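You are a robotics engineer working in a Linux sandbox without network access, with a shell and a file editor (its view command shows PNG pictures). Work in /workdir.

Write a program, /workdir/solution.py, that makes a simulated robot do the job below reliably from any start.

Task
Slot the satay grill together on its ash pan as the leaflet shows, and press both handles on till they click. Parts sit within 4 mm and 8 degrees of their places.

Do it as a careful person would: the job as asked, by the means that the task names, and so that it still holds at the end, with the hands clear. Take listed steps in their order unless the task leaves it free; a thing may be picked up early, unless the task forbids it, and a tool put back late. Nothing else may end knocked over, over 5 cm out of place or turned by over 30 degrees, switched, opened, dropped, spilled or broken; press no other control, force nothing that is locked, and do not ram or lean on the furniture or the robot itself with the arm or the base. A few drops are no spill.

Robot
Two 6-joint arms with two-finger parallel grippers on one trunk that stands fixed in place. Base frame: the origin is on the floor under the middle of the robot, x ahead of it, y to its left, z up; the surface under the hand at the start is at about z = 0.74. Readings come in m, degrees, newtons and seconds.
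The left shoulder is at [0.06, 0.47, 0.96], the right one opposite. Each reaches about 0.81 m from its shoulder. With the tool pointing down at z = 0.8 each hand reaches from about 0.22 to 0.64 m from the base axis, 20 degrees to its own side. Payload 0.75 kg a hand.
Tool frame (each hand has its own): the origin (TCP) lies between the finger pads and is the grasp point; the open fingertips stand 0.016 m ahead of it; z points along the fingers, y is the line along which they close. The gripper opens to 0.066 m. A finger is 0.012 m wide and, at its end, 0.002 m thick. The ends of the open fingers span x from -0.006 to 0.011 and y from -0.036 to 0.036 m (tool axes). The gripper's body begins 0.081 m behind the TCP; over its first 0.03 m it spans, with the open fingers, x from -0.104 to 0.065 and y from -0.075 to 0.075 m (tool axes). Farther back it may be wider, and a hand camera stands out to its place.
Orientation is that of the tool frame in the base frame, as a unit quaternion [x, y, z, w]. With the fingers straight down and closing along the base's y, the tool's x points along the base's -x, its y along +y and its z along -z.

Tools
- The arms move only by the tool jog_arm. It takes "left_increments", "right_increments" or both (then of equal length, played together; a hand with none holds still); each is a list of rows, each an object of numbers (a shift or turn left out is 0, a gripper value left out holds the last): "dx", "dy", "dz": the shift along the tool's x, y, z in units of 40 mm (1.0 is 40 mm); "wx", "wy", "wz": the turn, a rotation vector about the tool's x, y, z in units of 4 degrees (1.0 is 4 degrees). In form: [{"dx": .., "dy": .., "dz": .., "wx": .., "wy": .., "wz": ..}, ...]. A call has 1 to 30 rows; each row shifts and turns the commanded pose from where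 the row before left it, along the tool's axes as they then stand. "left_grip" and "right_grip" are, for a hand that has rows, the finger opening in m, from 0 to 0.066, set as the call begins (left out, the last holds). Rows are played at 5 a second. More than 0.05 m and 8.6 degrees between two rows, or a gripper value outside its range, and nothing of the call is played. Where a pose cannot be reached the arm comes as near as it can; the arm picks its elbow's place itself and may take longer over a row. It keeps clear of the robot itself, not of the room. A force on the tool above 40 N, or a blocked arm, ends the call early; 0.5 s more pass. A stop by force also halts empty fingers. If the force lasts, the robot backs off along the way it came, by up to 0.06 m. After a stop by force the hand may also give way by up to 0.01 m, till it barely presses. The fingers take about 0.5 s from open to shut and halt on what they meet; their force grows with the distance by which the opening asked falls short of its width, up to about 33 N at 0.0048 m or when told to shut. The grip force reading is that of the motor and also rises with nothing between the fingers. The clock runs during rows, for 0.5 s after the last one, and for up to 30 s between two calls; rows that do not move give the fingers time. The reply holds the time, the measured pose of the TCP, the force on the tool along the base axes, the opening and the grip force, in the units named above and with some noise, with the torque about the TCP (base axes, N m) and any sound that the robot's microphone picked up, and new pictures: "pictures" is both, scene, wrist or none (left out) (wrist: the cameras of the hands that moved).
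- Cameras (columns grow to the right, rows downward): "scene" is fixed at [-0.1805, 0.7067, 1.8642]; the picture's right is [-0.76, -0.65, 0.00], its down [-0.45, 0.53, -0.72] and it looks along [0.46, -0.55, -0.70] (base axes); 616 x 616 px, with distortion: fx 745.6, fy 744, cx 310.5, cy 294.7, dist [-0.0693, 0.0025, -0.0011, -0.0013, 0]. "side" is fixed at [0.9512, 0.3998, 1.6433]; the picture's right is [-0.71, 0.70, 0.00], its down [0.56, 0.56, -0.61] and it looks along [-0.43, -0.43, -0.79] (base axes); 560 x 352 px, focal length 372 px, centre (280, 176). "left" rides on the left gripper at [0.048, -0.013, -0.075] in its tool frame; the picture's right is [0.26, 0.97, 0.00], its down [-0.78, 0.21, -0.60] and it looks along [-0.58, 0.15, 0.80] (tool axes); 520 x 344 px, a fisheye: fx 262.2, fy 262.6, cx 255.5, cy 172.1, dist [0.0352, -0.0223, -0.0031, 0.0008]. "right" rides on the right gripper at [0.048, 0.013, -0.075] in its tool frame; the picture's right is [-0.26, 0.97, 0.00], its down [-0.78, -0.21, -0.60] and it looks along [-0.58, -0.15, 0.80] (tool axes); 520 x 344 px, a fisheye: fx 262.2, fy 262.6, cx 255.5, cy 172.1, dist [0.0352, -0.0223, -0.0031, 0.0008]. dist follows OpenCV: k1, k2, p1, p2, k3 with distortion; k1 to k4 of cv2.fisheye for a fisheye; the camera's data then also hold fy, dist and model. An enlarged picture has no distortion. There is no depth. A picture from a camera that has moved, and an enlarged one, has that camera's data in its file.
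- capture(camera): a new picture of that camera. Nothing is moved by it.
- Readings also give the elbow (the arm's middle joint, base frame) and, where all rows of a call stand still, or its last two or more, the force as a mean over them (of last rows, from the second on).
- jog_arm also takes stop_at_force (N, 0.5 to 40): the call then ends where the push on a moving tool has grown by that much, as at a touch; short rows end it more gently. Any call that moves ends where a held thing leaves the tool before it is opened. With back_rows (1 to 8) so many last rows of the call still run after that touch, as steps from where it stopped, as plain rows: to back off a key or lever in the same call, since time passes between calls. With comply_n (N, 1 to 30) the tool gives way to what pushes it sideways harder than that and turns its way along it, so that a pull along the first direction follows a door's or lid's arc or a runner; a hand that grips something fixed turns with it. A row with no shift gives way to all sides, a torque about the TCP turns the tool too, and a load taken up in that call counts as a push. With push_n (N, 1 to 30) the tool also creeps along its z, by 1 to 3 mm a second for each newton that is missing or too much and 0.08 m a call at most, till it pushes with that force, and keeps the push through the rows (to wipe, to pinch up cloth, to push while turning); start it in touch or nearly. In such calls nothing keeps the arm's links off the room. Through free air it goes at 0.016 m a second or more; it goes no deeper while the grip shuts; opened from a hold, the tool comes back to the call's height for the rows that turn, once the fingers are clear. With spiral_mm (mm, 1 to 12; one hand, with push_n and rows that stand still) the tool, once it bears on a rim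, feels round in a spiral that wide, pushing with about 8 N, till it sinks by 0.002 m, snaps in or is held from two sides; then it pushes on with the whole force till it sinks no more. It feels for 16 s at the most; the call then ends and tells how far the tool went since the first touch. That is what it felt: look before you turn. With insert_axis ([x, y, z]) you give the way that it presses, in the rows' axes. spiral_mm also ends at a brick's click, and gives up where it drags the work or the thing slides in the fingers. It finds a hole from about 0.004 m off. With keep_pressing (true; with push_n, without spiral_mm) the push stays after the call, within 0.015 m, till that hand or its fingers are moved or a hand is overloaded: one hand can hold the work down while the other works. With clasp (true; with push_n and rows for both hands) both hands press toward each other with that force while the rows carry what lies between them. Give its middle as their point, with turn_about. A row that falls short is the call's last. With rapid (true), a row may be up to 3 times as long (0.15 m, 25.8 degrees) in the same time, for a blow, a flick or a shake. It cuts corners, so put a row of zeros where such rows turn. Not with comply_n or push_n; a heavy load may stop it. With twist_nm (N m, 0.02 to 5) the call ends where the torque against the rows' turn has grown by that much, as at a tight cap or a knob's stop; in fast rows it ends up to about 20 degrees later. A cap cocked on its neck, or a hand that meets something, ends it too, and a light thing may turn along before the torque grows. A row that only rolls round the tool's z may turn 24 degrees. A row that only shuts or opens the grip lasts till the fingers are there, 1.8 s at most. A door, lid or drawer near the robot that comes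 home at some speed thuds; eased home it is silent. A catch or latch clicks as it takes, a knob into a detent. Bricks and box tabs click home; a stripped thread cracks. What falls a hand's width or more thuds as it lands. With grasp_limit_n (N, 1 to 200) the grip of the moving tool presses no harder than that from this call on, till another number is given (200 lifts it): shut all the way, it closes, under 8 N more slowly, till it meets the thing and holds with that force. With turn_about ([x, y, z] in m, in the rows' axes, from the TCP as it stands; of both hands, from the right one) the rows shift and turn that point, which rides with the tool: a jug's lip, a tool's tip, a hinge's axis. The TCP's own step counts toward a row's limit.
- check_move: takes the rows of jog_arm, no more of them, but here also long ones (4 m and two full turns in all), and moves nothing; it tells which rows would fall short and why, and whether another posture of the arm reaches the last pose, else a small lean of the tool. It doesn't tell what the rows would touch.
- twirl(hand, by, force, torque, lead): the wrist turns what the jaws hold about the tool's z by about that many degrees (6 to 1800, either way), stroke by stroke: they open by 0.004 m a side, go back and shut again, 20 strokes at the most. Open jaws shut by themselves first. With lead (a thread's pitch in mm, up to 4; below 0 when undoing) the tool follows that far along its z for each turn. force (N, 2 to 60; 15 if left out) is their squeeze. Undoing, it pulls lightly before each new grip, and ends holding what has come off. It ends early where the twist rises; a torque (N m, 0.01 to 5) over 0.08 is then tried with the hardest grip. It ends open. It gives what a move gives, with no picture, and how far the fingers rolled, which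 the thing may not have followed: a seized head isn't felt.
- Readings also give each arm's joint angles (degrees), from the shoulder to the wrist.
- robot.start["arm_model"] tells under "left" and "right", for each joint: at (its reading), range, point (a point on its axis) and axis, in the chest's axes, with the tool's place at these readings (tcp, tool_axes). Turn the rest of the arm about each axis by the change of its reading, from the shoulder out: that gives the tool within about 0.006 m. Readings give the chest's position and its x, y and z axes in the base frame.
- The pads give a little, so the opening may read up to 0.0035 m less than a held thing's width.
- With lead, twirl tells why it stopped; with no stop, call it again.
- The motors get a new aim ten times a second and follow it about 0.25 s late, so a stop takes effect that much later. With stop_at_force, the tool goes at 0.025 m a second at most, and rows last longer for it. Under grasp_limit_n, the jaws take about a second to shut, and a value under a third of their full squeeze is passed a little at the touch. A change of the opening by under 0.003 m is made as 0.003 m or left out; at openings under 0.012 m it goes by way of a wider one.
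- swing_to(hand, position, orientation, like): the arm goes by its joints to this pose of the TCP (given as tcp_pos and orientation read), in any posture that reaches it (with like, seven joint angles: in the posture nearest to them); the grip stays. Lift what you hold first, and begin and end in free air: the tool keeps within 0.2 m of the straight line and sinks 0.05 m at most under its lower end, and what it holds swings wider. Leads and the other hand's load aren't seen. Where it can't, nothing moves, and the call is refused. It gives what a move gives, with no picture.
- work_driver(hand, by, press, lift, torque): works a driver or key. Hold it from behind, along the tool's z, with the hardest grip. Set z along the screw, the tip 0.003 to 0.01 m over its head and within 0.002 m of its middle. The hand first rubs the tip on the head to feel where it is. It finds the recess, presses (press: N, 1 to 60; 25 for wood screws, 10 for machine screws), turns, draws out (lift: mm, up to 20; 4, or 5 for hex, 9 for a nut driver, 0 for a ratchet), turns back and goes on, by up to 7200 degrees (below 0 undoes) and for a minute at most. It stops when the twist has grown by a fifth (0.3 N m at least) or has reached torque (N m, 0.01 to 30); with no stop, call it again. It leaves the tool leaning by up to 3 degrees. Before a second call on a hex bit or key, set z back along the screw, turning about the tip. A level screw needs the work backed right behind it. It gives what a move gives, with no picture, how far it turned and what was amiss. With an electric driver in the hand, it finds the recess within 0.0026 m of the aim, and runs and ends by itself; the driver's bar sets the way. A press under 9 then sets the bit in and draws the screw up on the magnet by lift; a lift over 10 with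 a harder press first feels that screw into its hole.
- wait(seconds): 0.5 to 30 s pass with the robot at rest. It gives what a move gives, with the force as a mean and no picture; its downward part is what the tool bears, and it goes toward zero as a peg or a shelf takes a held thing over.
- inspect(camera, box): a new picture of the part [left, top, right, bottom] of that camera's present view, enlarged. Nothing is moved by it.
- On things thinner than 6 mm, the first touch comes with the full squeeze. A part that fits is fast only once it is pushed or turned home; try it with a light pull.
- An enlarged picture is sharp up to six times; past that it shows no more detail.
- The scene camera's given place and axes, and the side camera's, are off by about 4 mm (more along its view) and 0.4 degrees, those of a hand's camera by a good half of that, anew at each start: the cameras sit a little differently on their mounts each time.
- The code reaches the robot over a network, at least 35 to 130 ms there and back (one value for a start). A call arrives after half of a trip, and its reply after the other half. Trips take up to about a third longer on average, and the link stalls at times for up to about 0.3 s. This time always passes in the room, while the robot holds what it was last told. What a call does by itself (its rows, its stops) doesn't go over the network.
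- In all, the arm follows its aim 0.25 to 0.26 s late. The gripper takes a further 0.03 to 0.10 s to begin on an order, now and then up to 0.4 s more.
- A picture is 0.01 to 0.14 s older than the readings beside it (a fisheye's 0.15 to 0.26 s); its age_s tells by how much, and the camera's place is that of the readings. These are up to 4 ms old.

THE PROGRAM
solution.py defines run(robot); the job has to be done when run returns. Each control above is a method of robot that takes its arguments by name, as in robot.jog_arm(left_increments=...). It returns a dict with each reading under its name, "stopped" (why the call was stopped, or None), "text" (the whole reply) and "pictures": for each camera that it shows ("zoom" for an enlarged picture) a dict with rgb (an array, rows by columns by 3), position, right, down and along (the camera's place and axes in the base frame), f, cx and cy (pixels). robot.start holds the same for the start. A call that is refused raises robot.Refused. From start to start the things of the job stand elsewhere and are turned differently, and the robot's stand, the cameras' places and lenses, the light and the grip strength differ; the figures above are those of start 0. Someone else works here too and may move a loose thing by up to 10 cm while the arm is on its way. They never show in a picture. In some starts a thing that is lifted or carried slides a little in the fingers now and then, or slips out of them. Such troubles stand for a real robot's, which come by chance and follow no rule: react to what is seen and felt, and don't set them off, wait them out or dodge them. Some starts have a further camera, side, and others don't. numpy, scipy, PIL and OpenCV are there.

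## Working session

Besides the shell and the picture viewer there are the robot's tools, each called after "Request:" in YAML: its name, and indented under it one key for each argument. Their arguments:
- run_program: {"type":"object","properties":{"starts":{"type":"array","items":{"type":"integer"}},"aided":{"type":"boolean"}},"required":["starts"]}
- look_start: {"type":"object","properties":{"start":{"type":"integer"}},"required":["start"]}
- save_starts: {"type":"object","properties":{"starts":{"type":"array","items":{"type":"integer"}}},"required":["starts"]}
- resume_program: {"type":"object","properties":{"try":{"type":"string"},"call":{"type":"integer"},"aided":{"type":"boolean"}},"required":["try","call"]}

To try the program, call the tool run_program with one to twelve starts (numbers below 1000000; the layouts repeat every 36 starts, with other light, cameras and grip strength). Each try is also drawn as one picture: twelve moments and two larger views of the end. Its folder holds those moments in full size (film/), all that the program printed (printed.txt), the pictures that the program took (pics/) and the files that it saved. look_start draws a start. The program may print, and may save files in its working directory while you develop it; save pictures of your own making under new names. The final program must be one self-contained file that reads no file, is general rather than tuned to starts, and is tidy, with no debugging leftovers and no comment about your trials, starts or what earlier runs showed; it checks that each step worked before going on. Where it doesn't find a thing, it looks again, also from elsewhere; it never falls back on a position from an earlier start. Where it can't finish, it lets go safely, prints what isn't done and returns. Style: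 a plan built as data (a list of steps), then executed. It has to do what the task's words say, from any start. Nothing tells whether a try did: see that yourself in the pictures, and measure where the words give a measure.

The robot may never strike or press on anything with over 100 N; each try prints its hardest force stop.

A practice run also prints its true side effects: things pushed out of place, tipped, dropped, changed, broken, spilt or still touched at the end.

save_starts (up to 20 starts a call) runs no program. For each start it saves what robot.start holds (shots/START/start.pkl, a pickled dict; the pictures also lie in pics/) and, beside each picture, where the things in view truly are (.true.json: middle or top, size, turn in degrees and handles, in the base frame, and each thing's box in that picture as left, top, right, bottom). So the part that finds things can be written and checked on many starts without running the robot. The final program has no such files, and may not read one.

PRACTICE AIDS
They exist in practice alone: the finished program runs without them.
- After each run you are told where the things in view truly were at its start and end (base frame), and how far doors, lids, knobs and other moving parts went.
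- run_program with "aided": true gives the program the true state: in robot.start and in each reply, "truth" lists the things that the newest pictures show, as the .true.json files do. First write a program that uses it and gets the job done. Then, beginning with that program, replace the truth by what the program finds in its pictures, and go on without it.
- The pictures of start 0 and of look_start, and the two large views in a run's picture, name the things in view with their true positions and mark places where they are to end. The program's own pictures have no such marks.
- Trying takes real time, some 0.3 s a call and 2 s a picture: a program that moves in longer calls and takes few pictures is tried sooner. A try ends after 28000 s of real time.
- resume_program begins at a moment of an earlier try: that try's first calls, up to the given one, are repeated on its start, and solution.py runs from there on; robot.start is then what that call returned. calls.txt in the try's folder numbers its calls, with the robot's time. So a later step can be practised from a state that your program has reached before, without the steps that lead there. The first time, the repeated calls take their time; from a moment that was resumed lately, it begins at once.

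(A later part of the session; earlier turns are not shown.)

```bash
cd /workdir; ls; wc -l src/*.py; ls runs | tail -20
```

```text
dev
ls_truth.py
pics
rect.py
runs
shots
solution.py
src
start0
v
    97 src/10_base.py
   187 src/20_shapes.py
   253 src/30_vision.py
   157 src/35_finding.py
   272 src/40_arm.py
   267 src/50_cell.py
   220 src/60_grips.py
   116 src/70_plan.py
    86 src/75_stock.py
    53 src/78_descent.py
   355 src/80_job.py
  2063 total
009_start5
009_start7
010_start0
011_start0
012_start0
013_start0
014_start0
015_start0
016_start13
016_start3
016_start5
016_start7
017_start1
017_start13
017_start17
017_start2
017_start3
017_start4
017_start6
017_start8
```

```bash
cd /workdir; cat src/10_base.py src/40_arm.py
```

```text
"""Slots the satay grill together on its ash pan and presses the handles on.

The program keeps a small solid model of the work place. It fits that model's edges to the
pictures, which tells where the parts and the hands truly are, and steers by the result.
Lengths are in metres and angles in degrees, except that shapes are drawn in millimetres
and that small turns (rotation vectors) are in radians.
"""
import copy
import functools
import heapq
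import itertools
import re
from collections import Counter, namedtuple

import cv2
import numpy as np
from scipy.linalg import block_diag
from scipy.optimize import linprog
from scipy.spatial.distance import cdist
from scipy.spatial.transform import Rotation
from scipy.stats import qmc

cv2.setNumThreads(1)
MM, DEG = 1e-3, np.pi / 180
X, Y, Z = np.eye(3)
HANDS = ("left", "right")


class Trouble(Exception):
    """A step did not work out."""


# ------------------------------------------------------------------------------ poses

def turn(axis, degrees):
    return cv2.Rodrigues(np.asarray(axis, float) * (degrees * DEG))[0]


def pose(place=(0, 0, 0), axes=None):
    T = np.eye(4)
    T[:3, 3] = place
    if axes is not None:
        T[:3, :3] = axes
    return T


def turned(axis, degrees):
    return pose(axes=turn(axis, degrees))


def inverse(T):
    return pose(-T[:3, :3].T @ T[:3, 3], T[:3, :3].T)


def apply(T, points):
    return np.asarray(points) @ T[:3, :3].T + T[:3, 3]


def shifted(T, shift):
    return pose(T[:3, 3] + shift, T[:3, :3])


def twist(v):
    """The pose of a small motion: a shift followed by a rotation vector."""
    return pose(v[:3], cv2.Rodrigues(np.array(v[3:], float))[0])


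def untwist(T):
    return np.r_[T[:3, 3], Rotation.from_matrix(T[:3, :3]).as_rotvec()]


def blend(A, B, share):
    return A @ twist(untwist(inverse(A) @ B) * share)


def gap(A, B):
    """Distance and angle between two poses."""
    v = untwist(inverse(A) @ B)
    return np.linalg.norm(v[:3]), np.linalg.norm(v[3:]) / DEG


def unit(v):
    return v / np.maximum(np.linalg.norm(v, axis=-1, keepdims=True), 1e-12)


def spread(millimetres, degrees):
    """Covariance of a pose that is known to so many millimetres and degrees."""
    return np.diag(np.r_[np.ones(3) * millimetres * MM, np.ones(3) * degrees * DEG] ** 2)


def carried(covariance, T):
    """The covariance of a pose, told for a frame that is fixed to it at T."""
    A = block_diag(T[:3, :3].T, T[:3, :3].T)
    A[:3, 3:] = T[:3, :3].T @ np.cross(np.eye(3), T[:3, 3]).T
    return A @ covariance @ A.T


# ------------------------------------------------------------------------------- arms

UPPER_ARM_END, FOREARM_LENGTH, HAND_LENGTH = np.array([0.0595, 0, 0.3]), 0.3, 0.1997
JOINT_RANGE = np.array([(-60, 110), (-60, 70), (20, 160), (-150, 150), (10, 123), (-172, 172)])
FULL_REACH, WIDE_OPEN = 0.603, 0.066
RESTING = np.array([15.0, -10, 100, 0, 85, 15])
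GIVE = np.array([0, 0.3, 0.2, 0.6, 0.6, 0.6])  # degrees for each newton metre


class Servo:
    """Learns by how much each soft joint stays behind its command, from friction and from weight.

    The state is: the error of the commanded pose, the friction, a drifting rest and the give
    under a load (six numbers each), the arm's own sag (four), and how the shoulder's friction
    grows with what it bears.
    """

    def __init__(self):
        self.state = np.r_[np.zeros(6), 0.15, 1.15, 0.4, 0.17, 0.22, 0.17, np.zeros(6), GIVE, 2.8, 2.5, 1.1, 1.0, 0.085]
        self.doubt = block_diag(spread((2, 2, 10), (1, 1, 0.2)), np.diag(np.r_[
            0.04, 0.15, 0.08, 0.05, 0.05, 0.05, np.full(6, 0.05), 0, 0.08, 0.1, 0.3, 0.3, 0.3, 0.5, 1.5, 0.5, 2.0, 0.025] ** 2))

    @staticmethod
    def terms(q, ways, load):
        """The matrix that gives command minus angle from the state, for joints that move these ways."""
        slant = np.sin(np.cumsum([q[1] + 11, q[2] - 11, q[4] * np.cos(q[3] * DEG)]) * DEG) * (-0.3, -0.3, -0.1)
        sag = np.zeros((6, 4))
        sag[[1, 1, 2, 4], range(4)] = slant[0] + slant[1], slant[2], slant[1], slant[2]
        binding = np.eye(6)[1] * ways * (abs(slant @ (19, 13, 7) + load[1]) - 7)
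        return np.c_[np.zeros((6, 6)), np.diag(ways), np.eye(6), np.diag(load), sag, binding]

    def unsettle(self, degrees):
        self.doubt[12:18, 12:18] += np.diag(np.square(degrees * np.array([0.5, 2, 1, 1, 1, 1])))

    def lose_command(self):
        self.doubt[:6], self.doubt[:, :6] = 0, 0
        self.doubt[:6, :6] = spread(8, 1)

    def learn(self, terms, lead, aim):
        """Take in a measured lead, given how the joints follow the aim; gives the correction of the command."""
        noise = aim @ spread(0.6, 0.16) @ aim.T + 0.06 ** 2 * np.eye(len(lead))
        gain = self.doubt @ terms.T @ np.linalg.inv(terms @ self.doubt @ terms.T + noise)
        self.state += gain @ (lead - terms @ self.state)
        self.doubt -= gain @ terms @ self.doubt
        correction = twist(self.state[:6])
        self.state[:6] = 0
        return correction


class Arm:
    """One arm: its kinematics, their calibration by its camera, and its moves."""

    def __init__(self, robot, name):
        self.robot, self.name, self.side = robot, name, 1 if name == "left" else -1
        start = robot.start
        self.shoulder = np.add(start["chest position"], start["arm_model"][name]["point"][1]).round(3)
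        self.errors, self.sightings, self.trim = np.zeros(18), [], None
        self.error_prior = block_diag(np.diag(np.square([1.3, 0.6, 0.8, 3.5, 2, 2.5])), spread((12, 12, 5), 0.3), spread(0.7, 0.2))
        self.error_doubt = self.error_prior
        self.hand = Frame(pose(), shape=PALM, traced=False)
        self.tips = [Frame(pose(), self.hand, FINGER_TIPS[s]) for s in SIGNS]
        self.gripper = [self.hand] + self.tips + [Frame(pose(), tip, FINGER_ROOTS[s], traced=False)
                                                  for s, tip in zip(SIGNS, self.tips)]
        self.links = [Frame(pose(), shape=shape, traced=False) for shape in (UPPER_ARM, FOREARM)]
        self.held, self.held_width, self.servo, self.still, self.heard_click = None, 0, Servo(), True, False
        self.read(start)
        self.command = self.chain(self.joints)[-1]
        self.anchor = pose(self.command[:3, 3])
        self.camera = Frame(inverse(self.command) @ camera_pose(start["pictures"][name]), self.hand)

    # Kinematics, as the motors have them and as they truly are.

    def chain(self, q):
        upper = turn(Z, -self.side * q[0]) @ turn(Y, q[1])
        lower = upper @ turn(Y, q[2]) @ turn(Z, -self.side * q[3])
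        hand = lower @ turn(Y, q[4]) @ turn(Z, -self.side * q[5])
        elbow = self.shoulder + upper @ UPPER_ARM_END
        tcp = elbow + FOREARM_LENGTH * lower[:, 2] + HAND_LENGTH * hand[:, 2]
        return pose(self.shoulder, upper), pose(elbow, lower), pose(tcp, hand)

    def solve(self, T):
        """Joint angles for one pose of the tool, or for a stack of them."""
        x, y, z = (T[..., :3, 3] - HAND_LENGTH * T[..., :3, 2] - self.shoulder).T
        a, b, c = np.linalg.norm(UPPER_ARM_END), FOREARM_LENGTH, np.sqrt(x * x + y * y + z * z)
        crook = np.arctan2(UPPER_ARM_END[0], UPPER_ARM_END[2])
        rise, bend = np.arccos(np.clip([(a * a + c * c - b * b) / (2 * a * c), (c * c - a * a - b * b) / (2 * a * b)], -1, 1))
        heading, pitch = np.arctan2(y, x), np.arccos(z / c) - rise
        forearm = Rotation.from_euler("ZY", np.stack([heading, pitch + bend], -1)).as_matrix()
        u, v, w = (forearm.swapaxes(-1, -2) @ T[..., :3, :3]).T
        return np.stack([-self.side * heading, pitch - crook, bend + crook, -self.side * np.arctan2(w[1], w[0]),
                         np.arccos(np.clip(w[2], -1, 1)), -self.side * np.arctan2(v[2], -u[2])], -1) / DEG

    def stand(self, errors):
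        return pose(self.shoulder) @ twist(errors[6:12]) @ pose(-self.shoulder)

    def modelled(self, q, errors):
        return self.stand(errors) @ self.chain(q + errors[:6])[-1] @ twist(errors[12:])

    def trimmed(self, T):
        return T if self.trim is None else self.trim @ T

    def motor_pose(self, T):
        return inverse(self.trimmed(self.stand(self.errors))) @ T @ inverse(twist(self.errors[12:]))

    def joints_for(self, T):
        return self.solve(self.motor_pose(T)) - self.errors[:6]

    def stretch(self, T):
        """Distance from the shoulder to the wrist with the tool at T."""
        T = self.motor_pose(T)
        return np.linalg.norm(T[..., :3, 3] - HAND_LENGTH * T[..., :3, 2] - self.shoulder, axis=-1)

    def strain(self, T):
        """How awkward it is to hold the tool at T; inf where the arm cannot."""
        stretch, q = self.stretch(T), self.joints_for(T)
        room = np.minimum(q - JOINT_RANGE[:, 0], JOINT_RANGE[:, 1] - q).min(-1)
        strain = (np.maximum(stretch - 0.565, 0) / 0.018) ** 3 + (np.maximum(18 - room, 0) / 9) ** 3
        return np.where((stretch > FULL_REACH - 3 * MM) | (room < 2), np.inf, strain)

    def posture(self, q, opening):
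        """Set the arm's frames to these joint angles and this opening of the fingers."""
        for link, T in zip(self.links, self.chain(q + self.errors[:6])):
            link.local = self.stand(self.errors) @ T
        self.hand.local = self.trimmed(self.modelled(q, self.errors))
        for s, tip in zip(SIGNS, self.tips):
            tip.local = pose(Y * s * opening / 2)

    def sensitivity(self, q):
        back = inverse(self.modelled(q, self.errors))
        moves = np.array([back @ self.modelled(q, self.errors + 1e-6 * e) for e in np.eye(len(self.errors))])
        return moves[:, [0, 1, 2, 2, 0, 1], [3, 3, 3, 1, 2, 0]].T / 1e-6

    def doubt(self):
        J = self.sensitivity(self.joints)
        return J @ self.error_doubt @ J.T + spread(0.8, 0.15)

    def calibrate(self):
        """Take the hand's pose as it was just seen, and fit the arm's errors to all such sightings."""
        self.sightings = self.sightings[:10] + self.sightings[10:][-25:] + [(self.joints, self.hand.local, self.hand.doubt)]
        for _ in range(3 if len(self.sightings) < 6 else 1):
            total = np.linalg.inv(self.error_prior)
            pull = -total @ self.errors
            for q, seen, doubt in self.sightings:
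                J, miss = self.sensitivity(q), untwist(inverse(self.modelled(q, self.errors)) @ seen)
                weight = np.linalg.inv(doubt + spread(0.5, 0.08))
                if len(self.sightings) >= 6:
                    weight /= np.sqrt(1 + miss @ weight @ miss / 12)
                total, pull = total + J.T @ weight @ J, pull + J.T @ weight @ miss
            self.error_doubt = np.linalg.inv(total)
            self.errors = self.errors + self.error_doubt @ pull

    def believe_sighting(self):
        """Let small moves from here on start from the hand's pose as it was just seen."""
        self.trim = self.hand.local @ inverse(self.modelled(self.joints, self.errors))

    # Readings and moves.

    def read(self, reply):
        """Take the joint angles from a reply, sharpened by the tool's pose, which is read more finely."""
        q = np.delete(reply[self.name + "_joint angles"], 2).astype(float)
        told = pose(reply[self.name + "_tcp_pos"], Rotation.from_quat(reply[self.name + "_orientation"]).as_matrix())
        back = inverse(self.chain(q)[-1])
        J = np.array([untwist(back @ self.chain(q + 0.01 * e)[-1]) / 0.01 for e in np.eye(6)]).T
        weight = np.linalg.inv(spread(0.12, 0.04))
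        self.joints = q + np.linalg.solve(J.T @ weight @ J + np.eye(6) / 0.035 ** 2, J.T @ weight @ untwist(back @ told))
        self.opening, self.reply = reply[self.name + "_width"], reply
        self.posture(self.joints, self.opening)

    def send(self, commands, **options):
        """Play commanded joint angles, one for each row. Gives the reason if the robot stopped."""
        rows, poses = [], [self.command]
        for q in commands:
            start, goal = poses[-1], self.chain(q)[-1]
            count = int(max(np.divide(gap(start, goal), (0.048, 8.3)))) + 1
            for k in range(count):
                poses.append(blend(start, goal, (k + 1) / count))
                step = untwist(inverse(poses[-2]) @ poses[-1]) / np.repeat([0.04, 4 * DEG], 3)
                rows.append(dict(zip(("dx", "dy", "dz", "wx", "wy", "wz"), step.round(7).tolist())))
        if "grip" in options:
            options[self.name + "_grip"] = float(options.pop("grip"))
        for first in range(0, len(rows), 30):
            self.read(self.robot.jog_arm(**{self.name + "_increments": rows[first:first + 30]}, **options))
            self.command, self.still = poses[-1], False
            self.heard_click |= bool(re.search("heard:.*(snap|click)", self.reply["text"]))
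            log_reply(self)
            if self.reply["stopped"]:
                self.command = self.chain(self.joints)[-1]
                self.anchor = pose(self.command[:3, 3])
                self.servo.lose_command()
                break
        if self.held and self.opening < 0.4 * self.held_width:
            raise Trouble(f"the {self.held.kind} slipped out of the {self.name} hand")
        return self.reply["stopped"]

    def bearing(self, q, point):
        """The torques on the joints with which they bear one newton that hangs from a point of the tool."""
        upper, lower, hand = self.chain(q)
        axes = [Z, upper[:3, 1], upper[:3, 1], -self.side * lower[:3, 2], lower[:3, 1], -self.side * hand[:3, 2]]
        pivots = [self.shoulder] * 2 + [lower[:3, 3]] + [apply(hand, -HAND_LENGTH * Z)] * 3
        return np.cross(axes, apply(hand, point) - pivots)[:, 2]

    def terms(self, q, ways):
        """The servo model's terms, with the load that the hand holds."""
        part = self.held
        load = self.bearing(q, apply(part.local, part.shape.middle)) * WEIGHTS[part.kind] if part else np.zeros(6)
        return self.servo.terms(q, ways, load)

    def follow(self, path, free=True, **options):
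        """Run through joint angles, one set for each row, leading each joint by what it stays behind.

        In free air, the outcome teaches the servo model.
        """
        before, commands, ways = self.joints, [], np.zeros(6)
        for q, last in zip(path, [before, *path]):
            ways = np.clip(ways + (q - last) / (0.05, 0.04, 0.1, 0.15, 0.15, 0.2), -1, 1)
            commands.append(q + self.terms(q, ways) @ self.servo.state)
        stopped = self.send(commands + commands[-1:], **options)
        self.servo.unsettle(0.01 + 0.008 * np.sqrt(np.abs(self.joints - before)))
        if free and not stopped:
            terms, commanded = self.terms(self.joints, ways), self.solve(self.command)
            nudges = np.array([twist(e) for e in np.eye(6) * 1e-5])
            terms[:, :6] = (commanded - self.solve(self.anchor @ nudges @ inverse(self.anchor) @ self.command)).T / 1e-5
            aim = (commanded - self.solve(self.command @ nudges)).T / 1e-5
            moved = self.joints - before
            telling = (np.abs(ways) == 1) & ((np.abs(moved) > 0.1) | ((path[-1] - self.joints) * ways > 0.06))
            correction = self.servo.learn(terms[telling], (commanded - self.joints)[telling], aim[telling])
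            self.command = self.anchor @ correction @ inverse(self.anchor) @ self.command
        return stopped

    def rest(self, rows=1, **options):
        """Command the joints to where they are, so that they neither creep nor push."""
        self.send([self.joints + self.terms(self.joints, np.zeros(6)) @ self.servo.state] * rows, **options)
        self.still = True

    def bear_down(self, T, forces):
        """Press straight down with the fingertips at T, with one of these forces in each row."""
        q = self.joints_for(T)
        ways = np.clip((q - self.joints_for(shifted(T, 3 * MM * Z))) / 0.1, -1, 1)
        return self.send(q + self.terms(q, ways) @ self.servo.state - np.outer(forces, GIVE * self.bearing(q, FINGERTIP)))

    def line(self, goal, pace, start=None):
        """Joint angles along the straight way to a pose, at about pace metres a row."""
        start = self.hand.pose if start is None else start
        distance, angle = gap(start, goal)
        return [self.joints_for(blend(start, goal, share)) for share in eased(max(distance, angle / 200) / pace)]


def eased(rows):
    """Shares of a way for a move of about so many rows that starts and ends gently."""
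    count = int(np.ceil(rows + min(rows, 2)))
    speed = np.minimum(np.minimum(np.arange(count) + 1, (count - 0.6 - np.arange(count)) * 0.8), 2)
    return np.cumsum(speed) / speed.sum() if count else np.ones(1)


def clearance(movers, others, enough=0.03):
    """The least distance between two sets of bodies, looked at up to enough."""
    least = enough
    others = [(b.shape, b.pose) for b in others]
    boxes = np.array([apply(T, shape.box) for shape, T in others])
    lows, highs = boxes.min(1), boxes.max(1)
    for mover in movers:
        T = mover.pose
        box = apply(T, mover.shape.box)
        for k in np.flatnonzero(np.maximum(lows - box.max(0), box.min(0) - highs).max(1) < least):
            between = inverse(others[k][1]) @ T
            for one, other, M in ((mover.shape, others[k][0], between), (others[k][0], mover.shape, inverse(between))):
                points = apply(M, one.skin)
                points = points[((points > other.low - enough) & (points < other.high + enough)).all(1)]
                least = min(least, other.outside(points).min(initial=enough))
    return least
```

```bash
cd /workdir; cat src/50_cell.py src/70_plan.py
```

```text
# --------------------------------------------------------------------- the work place

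def tool_pose(place, heading=0, lean=0, spin=0):
    """The tool pointing down, leant forward towards a heading, and spun about its own axis."""
    return pose(place, turn(Z, heading) @ turn(Y, 180 - lean) @ turn(Z, spin))


# Hand poses for the calibration: along the board, height, heading, lean, spin and opening.
SURVEY = [(0.25, 0.22, 0, 0, 0, 0.066), (0.22, 0.20, 45, 5, 45, 0.04), (0.14, 0.20, 85, 30, 100, 0.02),
          (0.05, 0.20, 50, 40, 150, 0.066), (0.08, 0.19, 0, 30, 70, 0.03), (0.06, 0.19, 30, 10, -10, 0.066)]
# Poses of a hand's camera that show the origin a little above the picture's middle, clear of the fingers.
VIEWPOINTS = np.array([tool_pose((0, 0, 0), heading, lean, spin) @ pose(-distance * Z) @ turned(X, -10)
                       for heading in range(0, 360, 20) for lean in (10, 28, 45, 62)
                       for spin in range(0, 360, 45) for distance in (0.21, 0.28, 0.36)])
FIXED_DOUBT, HAND_DOUBT = spread(0.7, 0.01), spread(1.5, 0.3)


class Cell:
    """The robot, the things in front of it, and the means to look at them and to move among them."""

    def __init__(self, robot):
        self.robot = robot
        self.arms = [Arm(robot, name) for name in HANDS]
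        self.cameras = {name: Frame(camera_pose(picture), doubt=spread(5, 0.4))
                        for name, picture in robot.start["pictures"].items() if name not in HANDS}
        self.fixed_cameras = list(self.cameras)
        self.cameras.update({arm.name: arm.camera for arm in self.arms})
        self.lenses = {name: View(robot.start["pictures"][name], frame) for name, frame in self.cameras.items()}
        self.board = Frame(pose((0.5, 0, BOARD_TOP)), shape=BOARD)
        self.pan = Frame(pose((*np.multiply(NEST, MM), 0)), self.board, PAN)
        self.furniture = [Frame(pose(), self.board, shape, traced=False) for shape in (TABLE, WALL, KEEP_OUT)]
        self.leaflet = Frame(pose((0.19, 0, TABLE.high[2])), self.board, LEAFLET, traced=False)
        self.parts = [Frame(pose((x * MM, y * MM, 0), turn(Z, yaw)), self.board, SHAPES[kind], kind=kind)
                      for kind, x, y, yaw in RACKS]

    def other(self, arm):
        return self.arms[1 - self.arms.index(arm)]

    def things(self):
        return [self.board, self.pan, self.leaflet] + self.furniture + self.parts

    def limbs(self):
        return [body for arm in self.arms for body in arm.gripper + arm.links]

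    def bodies(self):
        return self.things() + self.limbs()

    # Pictures.

    def picture(self, camera):
        return View(self.robot.capture(camera=camera)["pictures"][camera], self.cameras[camera])

    def close_up(self, camera, centre, radius):
        """An enlarged picture of the ball around centre, cut from inside the camera's view."""
        lens = self.lenses[camera]
        half = lens.focal[0] * np.arctan(radius / np.linalg.norm(centre - lens.frame.pose[:3, 3]))
        half = np.clip(half, lens.size[0] / 12, lens.size[1] * (0.42 if lens.fisheye else 0.49))
        room = lens.size / 2 * (np.array([0.75, 0.9]) if lens.fisheye else 1) - half
        middle = np.clip(lens.project(centre), lens.size / 2 - room, lens.size / 2 + room)
        box = np.r_[middle - half, middle + half].astype(int).tolist()
        return View(self.robot.inspect(camera=camera, box=box)["pictures"]["zoom"], lens.frame)

    def look(self, arms, centre, radius):
        """Pictures of the ball around centre from these hands and from the fixed cameras."""
        for arm in arms:
            if not arm.still:
                arm.rest()
        views = [self.picture(arm.name) if np.linalg.norm(arm.camera.pose[:3, 3] - centre) < 1.6 * radius or arm.held
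                 else self.close_up(arm.name, centre, radius) for arm in arms]
        fixed = [self.close_up(name, centre, radius).frozen([], FIXED_DOUBT) for name in self.fixed_cameras]
        self.check_board(fixed)
        return views + fixed

    def check_board(self, views):
        """Follow the board if the fixed cameras show that it has been pushed."""
        before, scores = self.board.local, []
        for millimetres, degrees in ((0.7, 0.05), (8, 1)):
            self.board.local, self.board.doubt = before, level_doubt(before, millimetres, degrees, 0.01, 0.01)
            scores.append(fit(views, self.bodies(), [self.board], [self.board, self.pan]))
        if scores[1] < 1.4 * scores[0] + 10:
            self.board.local = before
        else: log('BOARD MOVED', scores, mmdeg(untwist(inverse(before) @ self.board.local)))

    def measure(self, views, arms, doubts):
        """Fit these hands, and the things whose doubts are given, to fresh views."""
        lenses = [view.frame for view in views if view.frame.parent is None]
        doubts = {**doubts, **{arm.hand: arm.doubt() for arm in arms}, **{frame: FIXED_DOUBT for frame in lenses}}
        for frame, doubt in doubts.items():
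            frame.doubt = doubt
        for arm in arms:
            arm.hand.local = arm.modelled(arm.joints, arm.errors)
        fit(views, self.bodies(), list(doubts), guesses=24, rounds=4)
        for arm, view in zip(arms, views):
            if arm.trim is None and view.match > 0.6 and view.seen > 40:
                arm.calibrate()
            arm.believe_sighting()

    # Calibration.

    def find_board(self):
        """Find the board in the fixed cameras, then set those cameras right by it."""
        views, found = [self.picture(name) for name in self.fixed_cameras], []
        for x, y, yaw in itertools.product(np.arange(0.40, 0.65, 0.04), np.arange(-0.18, 0.16, 0.04), (0,)):
            self.board.local, self.board.doubt = pose((x, y, BOARD_TOP), turn(Z, yaw)), spread((15, 15, 1), (0.2, 0.2, 2))
            found.append((fit(views[:1], self.bodies(), [self.board], guesses=4), self.board.local))
        best = max(found, key=lambda f: f[0])[1]
        self.board.local = pose((*best[:2, 3], BOARD_TOP), turn(Z, np.arctan2(best[1, 0], best[0, 0]) / DEG))
        for name, view in zip(self.fixed_cameras, views):
            view.frame.doubt = spread(10, 0.6)
            fit([view], self.bodies(), [view.frame], self.things(), guesses=30)
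        if views[0].match < 0.4:
            raise Trouble("the kitting board is not in sight")
        for name, view in zip(self.fixed_cameras, views):
            closer = [self.close_up(name, apply(self.board.pose, (0, y, 0.02)), 0.2) for y in (-0.28, 0, 0.28)]
            view.frame.doubt = spread(4, 0.2)
            fit(closer, self.bodies(), [view.frame], self.things())
            log('fixed camera', name, [(round(v.seen), round(v.match, 2)) for v in [view] + closer])
        self.find_leaflet(views)

    def find_leaflet(self, views):
        """Find where the leaflet stands behind the board, so as to keep clear of it."""
        others, found = [body for body in self.bodies() if body is not self.leaflet], []
        for x, y in itertools.product((0.2, 0.25), np.arange(-0.16, 0.17, 0.04)):
            trial = Frame(pose((x, y, TABLE.high[2])), self.board, LEAFLET, spread((20, 20, 2), (0.2, 0.5, 6)))
            found.append((fit(views, others + [trial], [trial]), trial.local))
        self.leaflet.local = max(found, key=lambda f: f[0])[1]
        log('leaflet', mmdeg(untwist(self.leaflet.local)))

    def calibrate(self, arm):
        """Learn the camera's seat from the fingers, and the arm's errors from views of the board."""
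        shots = []
        for y, height, heading, lean, spin, opening in SURVEY:
            place = apply(self.board.pose, (-0.08, arm.side * y, height))
            tries = (tool_pose(place + share * (arm.shoulder - place) * (1, 1, 0), -arm.side * heading, lean, -arm.side * spin)
                     for share in np.arange(0, 0.5, 0.02))
            self.travel(arm, arm.joints_for(next(T for T in tries if arm.stretch(T) < 0.57)), grip=opening)
            shots.append((arm.joints, arm.opening, self.picture(arm.name)))
        arm.camera.doubt = spread(2, 0.25)
        for q, opening, view in shots * 2:
            arm.posture(q, opening)
            arm.camera.doubt = arm.camera.doubt + spread(0.1, 0.005)
            fit([view], arm.gripper, [arm.camera])
        log('mount', arm.name, arm.camera.local[:3, 3] / MM, [round(v.match, 2) for _, _, v in shots])

        def sight(shot):
            arm.joints, opening, view = shot
            arm.posture(arm.joints, opening)
            arm.hand.doubt = arm.doubt() + spread(1.5, 0.3)
            return fit([view], self.bodies(), [arm.hand], self.things(), guesses=60, rounds=5)

        for shot in sorted(shots, key=sight, reverse=True):
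            sight(shot)
            log('  sight', round(shot[2].seen), round(shot[2].match, 2), mmdeg(untwist(inverse(arm.modelled(arm.joints, arm.errors)) @ arm.hand.local)))
            if shot[2].match > 0.55:
                arm.calibrate()
        arm.read(arm.reply)
        log('errors', arm.errors[:6], mmdeg(arm.errors[6:12]), mmdeg(arm.errors[12:]))
        if len(arm.sightings) < 3:
            raise Trouble(f"the {arm.name} hand's camera does not make out the board")

    # Moving among the things.

    def room(self, arm, q, opening=None, ignore=(), enough=0.03):
        """The clearance that the arm and its load would have at these joint angles."""
        other = self.other(arm)
        movers = arm.gripper + arm.links + ([arm.held] if arm.held else [])
        arm.posture(q, arm.opening if opening is None else opening)
        least = clearance([b for b in movers if b not in ignore],
                          [b for b in self.things() + other.gripper + other.links if b not in movers and b not in ignore], enough)
        arm.posture(arm.joints, arm.opening)
        return least

    def route(self, arm, goal):
        """Rows of joint angles that lead to the goal clear of everything, or None."""
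        ends = [(arm.chain(q)[-1], self.room(arm, q)) for q in (arm.joints, goal)]
        if ends[1][1] < 0:
            return None

        def clear(q, margin):
            T = arm.chain(q)[-1]
            needed = min([margin] + [room - MM + 0.1 * max(gap(T, end)[0] - 0.03, 0) for end, room in ends])
            return self.room(arm, q, enough=margin + MM) >= needed

        @functools.cache
        def leg(a, b, margin):
            a, b = np.array(a), np.array(b)
            marks = [arm.chain(a + (b - a) * share)[-1] for share in np.linspace(0, 1, 7)]
            rows = 6 * max(max(np.divide(gap(A, B), (0.042, 7.5))) for A, B in zip(marks, marks[1:]))
            path = [a + (b - a) * share for share in eased(rows)] if rows > 1e-6 else []
            return path if all(clear(q, margin) and clear((q + last) / 2, margin) for q, last in zip(path, [a] + path)) else None

        def lifts(q):
            """These joint angles, and others that raise the hand more and more, by the shoulder or straight up."""
            swung = [q + np.array([0, -1, 0, 0, 0.3, 0]) * angle for angle in (7, 15, 28)]
            risen = [arm.solve(shifted(arm.chain(q)[-1], height * Z)) for height in (0.05, 0.11, 0.18)]
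            return [tuple(q)] + [tuple(np.clip(r, *JOINT_RANGE.T)) for pair in zip(swung, risen) for r in pair]

        outs, ins = lifts(arm.joints), lifts(goal)
        pairs = sorted(itertools.product(range(len(outs)), repeat=2), key=sum)
        for margin, via, (i, j) in itertools.product((0.025, 0.012), ([], [(*RESTING[:5], goal[5])]), pairs):
            stations = [outs[0], outs[i], *via, ins[j], ins[0]]
            legs = [(a, b, margin) for a, b in zip(stations, stations[1:])]
            if all(leg(*part) is not None for part in legs[-1:] + legs):
                return [q for part in legs for q in leg(*part)] or [goal]
        return None

    def travel(self, arm, goal, **options):
        """Go to joint angles through free air; the other arm makes way if it has to."""
        path, other = self.route(arm, goal), self.other(arm)
        if path is None and np.abs(other.joints - RESTING)[:3].max() > 5:
            other.follow(self.route(other, np.r_[RESTING[:5], other.joints[5]]) or [other.joints])
            path = self.route(arm, goal)
        if path is None:
            raise Trouble(f"the {arm.name} arm finds no free way")
        arm.trim = None
        if arm.follow(path, **options):
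            raise Trouble(f"the {arm.name} arm is held up")
        log('travel', arm.name, len(path), 'err', arm.joints - goal)

    def withdraw(self):
        """Bring the empty hands out of the way."""
        for arm in self.arms:
            if not arm.held and np.abs(arm.joints - RESTING)[:5].max() > 5:
                self.travel(arm, np.r_[RESTING[:5], arm.joints[5]])

    def glide(self, arm, goal, pace=0.012, within=1.2 * MM, point=(0, 0, 0), tries=4, **options):
        """Move straight through free air till a point that rides with the tool is where it should be."""
        for k in range(tries):
            stopped = arm.follow(arm.line(goal, pace), **options)
            miss = gap(arm.hand.pose @ pose(point), goal @ pose(point))
            if miss[0] < within and miss[1] < 600 * within:
                break
        log('glide', arm.name, k + 1, 'miss %.2f mm %.2f deg' % (miss[0] / MM, miss[1]), stopped or '')

    def aim_camera(self, arm, points, dislike, postures=()):
        """Bring an arm's camera to where it sees these points, from a direction that is little disliked.

        The arm keeps clear of the given postures of the other one. Tells whether it found such a place.
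        """
        other, centre = self.other(arm), (points.min(0) + points.max(0)) / 2
        eyes = np.concatenate([pose(centre) @ VIEWPOINTS, [arm.camera.pose]])
        tools, offsets = eyes @ inverse(arm.camera.local), eyes[:, :3, 3] - centre
        joints = arm.joints_for(tools)
        costs = (arm.strain(tools) + 8 * np.linalg.norm(offsets, axis=1) + dislike(unit(offsets))
                 + np.sqrt(np.abs(joints - arm.joints).max(1) / 150))
        best, choice, free = np.inf, None, 0
        for k in np.argsort(costs)[:300]:
            if costs[k] >= best or free > 30:
                break
            rooms = []
            for q in [*postures, other.joints]:
                other.posture(q, other.opening)
                rooms.append(self.room(arm, joints[k], WIDE_OPEN) if min(rooms, default=1) >= 0.03 else 0)
            if min(rooms) >= 0.03:
                arm.posture(joints[k], WIDE_OPEN)
                cost, free = costs[k] + 6 * (1 - visible(self.lenses[arm.name], self.bodies(), points).mean()), free + 1
                arm.posture(arm.joints, arm.opening)
                if cost < best:
                    best, choice = cost, k
        log('aim', arm.name, best, free, offsets[choice] if choice is not None else None)
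        if choice is not None and (choice < len(VIEWPOINTS) or arm.opening < WIDE_OPEN - 4 * MM):
            self.travel(arm, joints[choice])
            if arm.opening < WIDE_OPEN - 4 * MM:
                arm.rest(2, grip=WIDE_OPEN)
        return choice is not None


# ---------------------------------------------------------------------------- the plan

# A step puts one part at its place on the pan (millimetres, and degrees about the upright),
# into or onto its supports, which are earlier steps.
Step = namedtuple("Step", "name kind place yaw supports")
SIDE_FOOT = PAN_FLOOR + SLOT_FLOOR - SIDE_SLOT
TAB_TOP = PAN_FLOOR + SHAPES["end plate"].high[2] / MM
CROSS_PLATES = ("right end plate", "left end plate", "dividing plate")
SIDE_PLATES = ("far side plate", "near side plate")

PLAN = [
    Step("right end plate", "end plate", (0, -CHANNEL_Y, PAN_FLOOR), 0, ()),
    Step("left end plate", "end plate", (0, CHANNEL_Y, PAN_FLOOR), 0, ()),
    Step("dividing plate", "dividing plate", (0, 0, PAN_FLOOR), 0, ()),
    Step("far side plate", "side plate", (SLOT_X, 0, SIDE_FOOT), 90, CROSS_PLATES),
    Step("near side plate", "side plate", (-SLOT_X, 0, SIDE_FOOT), 90, CROSS_PLATES),
    Step("right grate", "grate", (0, -CHANNEL_Y / 2, PAN_FLOOR), 90, SIDE_PLATES),
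    Step("left grate", "grate", (0, CHANNEL_Y / 2, PAN_FLOOR), 90, SIDE_PLATES),
    Step("middle bar", "bar", (0, 0, SIDE_FOOT + NOTCH_FLOOR), 0, SIDE_PLATES),
    Step("inner left bar", "bar", (0, BAR_PITCH, SIDE_FOOT + NOTCH_FLOOR), 0, SIDE_PLATES),
    Step("outer left bar", "bar", (0, 2 * BAR_PITCH, SIDE_FOOT + NOTCH_FLOOR), 0, SIDE_PLATES),
    Step("inner right bar", "bar", (0, -BAR_PITCH, SIDE_FOOT + NOTCH_FLOOR), 0, SIDE_PLATES),
    Step("outer right bar", "bar", (0, -2 * BAR_PITCH, SIDE_FOOT + NOTCH_FLOOR), 0, SIDE_PLATES),
    Step("right handle", "handle", (0, -CHANNEL_Y, TAB_TOP - HANDLE_SLOT), 0, ("right end plate",)),
    Step("left handle", "handle", (0, CHANNEL_Y, TAB_TOP - HANDLE_SLOT), 0, ("left end plate",)),
]
STEPS = {step.name: step for step in PLAN}
KIT = Counter(step.kind for step in PLAN)

# How each kind goes in, by heights above its place: where it first meets its guides, where to check
# that it has not caught on an edge, how far to wiggle it if it has, where to look at it again, and
# how far it swerves towards the pan's middle, so as to pass one guide after the other.
Entry = namedtuple("Entry", "height checks wiggle looks swerve", defaults=((), ((0, 0),)))
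ENTRIES = {"end plate": Entry(14, (4,), (0, 2.2)),
           "dividing plate": Entry(14, (4,), (0, 2.2)),
           "side plate": Entry(60, (53, 40, 28, 14), (1.5, 1.5)),
           "grate": Entry(84, (78, 69, 66, 55, 34, 16), (2.2, 2.2), (55,), ((36, 0), (50, -2), (66, -2), (69, 4))),
           "bar": Entry(5, (), (0, 2)),
           "handle": Entry(HANDLE_SLOT, (11,), (0.8, 6), (5,))}
ONTO_THE_BOARD = Entry(0, (8,), (0, 0))

# Where the arm is too short to set a part right down, it may let it slide the last bit between
# its guides. These are the choices: lean, height above the place, and cost.
RELEASES = {kind: [(0, 0, 0)] for kind in KIT}
RELEASES["side plate"] += [(s * lean, lift, cost) for s in SIGNS
                           for lean, lift, cost in ((3, 12, 4), (6, 22, 7), (9, 25, 10), (12, 27, 16))]
RELEASES["grate"] += [(0, lift, 1 + lift / 4) for lift in (6, 12, 20, 30, 40)]
# Spots on the board where one hand may lay a part down for the other, or for another grip.
SPOTS = [(-112, y) for y in range(-200, 121, 40)] + [(x, y) for x in (-40, 40) for y in (-190, -260)]


def leant(degrees, height):
    """A plate leant about a line at this height above its lower edge."""
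    return pose(height * MM * Z) @ turned(X, degrees) @ pose(-height * MM * Z)


def unrolled(part):
    """The pose of a bar, rolled about its length till its top looks up."""
    T = part.pose
    return part.shape.spun(T, turned(X, -np.arctan2(T[2, 1], T[2, 2]) / DEG))


def free_spots(cell, part):
    """Poses in which a part can be laid on the board, clear of all else."""
    others = [thing for thing in cell.parts + [cell.pan] if thing is not part]
    for (x, y), yaw in itertools.product(SPOTS, range(0, 180, 15)):
        T = pose((x * MM, y * MM, 0), turn(Z, yaw))
        ghost = Frame(shifted(T, 4 * MM * Z), cell.board, part.shape)
        if (apply(T, 0.8 * part.shape.box)[:, 0].min() > BOARD.low[0]
                and clearance([ghost], others, 13 * MM) > 12 * MM and clearance([ghost], [cell.board], 4 * MM) > 3.5 * MM):
            yield from (cell.board.pose @ T @ half for half in HALF_TURNS)


def sources(cell, part):
    """The tables of holds by which the arms can take a part where it is."""
    for arm in cell.arms:
        if arm.held is part:
            return [InHand(arm)]
    places, costs = [unrolled(part) if part.kind == "bar" else part.pose], [0]
    if part.kind == "side plate":
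        leans = np.arange(-6, 7, 1.5)
        upright = part.pose @ leant(-np.arctan2(part.pose[2, 1], part.pose[2, 2]) / DEG, 10)
        places, costs = [upright @ leant(lean, 10) for lean in leans], np.abs(leans / 3.5) ** 3
    return [Holds(cell, arm, part, GRIPS[part.kind], places, costs, 0.04) for arm in cell.arms]


def endings(kind, seat):
    """The poses in which a part may be let go over a seat, each with its cost and the way down to it."""
    return [(seat @ pose(lift * MM * Z) @ leant(lean, SIDE_SLOT + 4) @ half, cost, (ENTRIES[kind].height - lift + 10) * MM)
            for lean, lift, cost in RELEASES[kind] for half in HALF_TURNS]


def easiest(cell, parts):
    """The one of these parts that is easiest to pick up, or None."""
    holds = cheapest([(directly, source, source) for part in parts for source in sources(cell, part)])
    return holds and holds[0].part


def choose_way(cell, part, options):
    """The holds by which a part is best brought to one of these endings, or None."""
    starts, grips, ways = [source for source in sources(cell, part) if source.costs.min() < 80], GRIPS[part.kind], []
    if not starts or not options:
        return None
    seats = {arm: Holds(cell, arm, part, grips, *zip(*options)) for arm in cell.arms}
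    spots = [] if "plate" in part.kind else list(free_spots(cell, part))
    ups = {arm: Holds(cell, arm, part, grips, spots, 0, 0.04) for arm in cell.arms if spots}
    for source in starts:
        arm, other, held = source.arm, cell.other(source.arm), isinstance(source, InHand)
        ways.append((directly, source, Holds(cell, arm, part, source.grips, *zip(*options)) if held else seats[arm]))
        ways.append((hand_to_hand, source, Meetings(cell, part, source, seats[other]), seats[other]))
        if spots:
            down = Holds(cell, arm, part, source.grips, spots, 0, 0.04) if held else ups[arm]
            ways += [(by_the_board, source, down, ups[taker], seats[taker]) for taker in cell.arms]
    return cheapest(ways)
```

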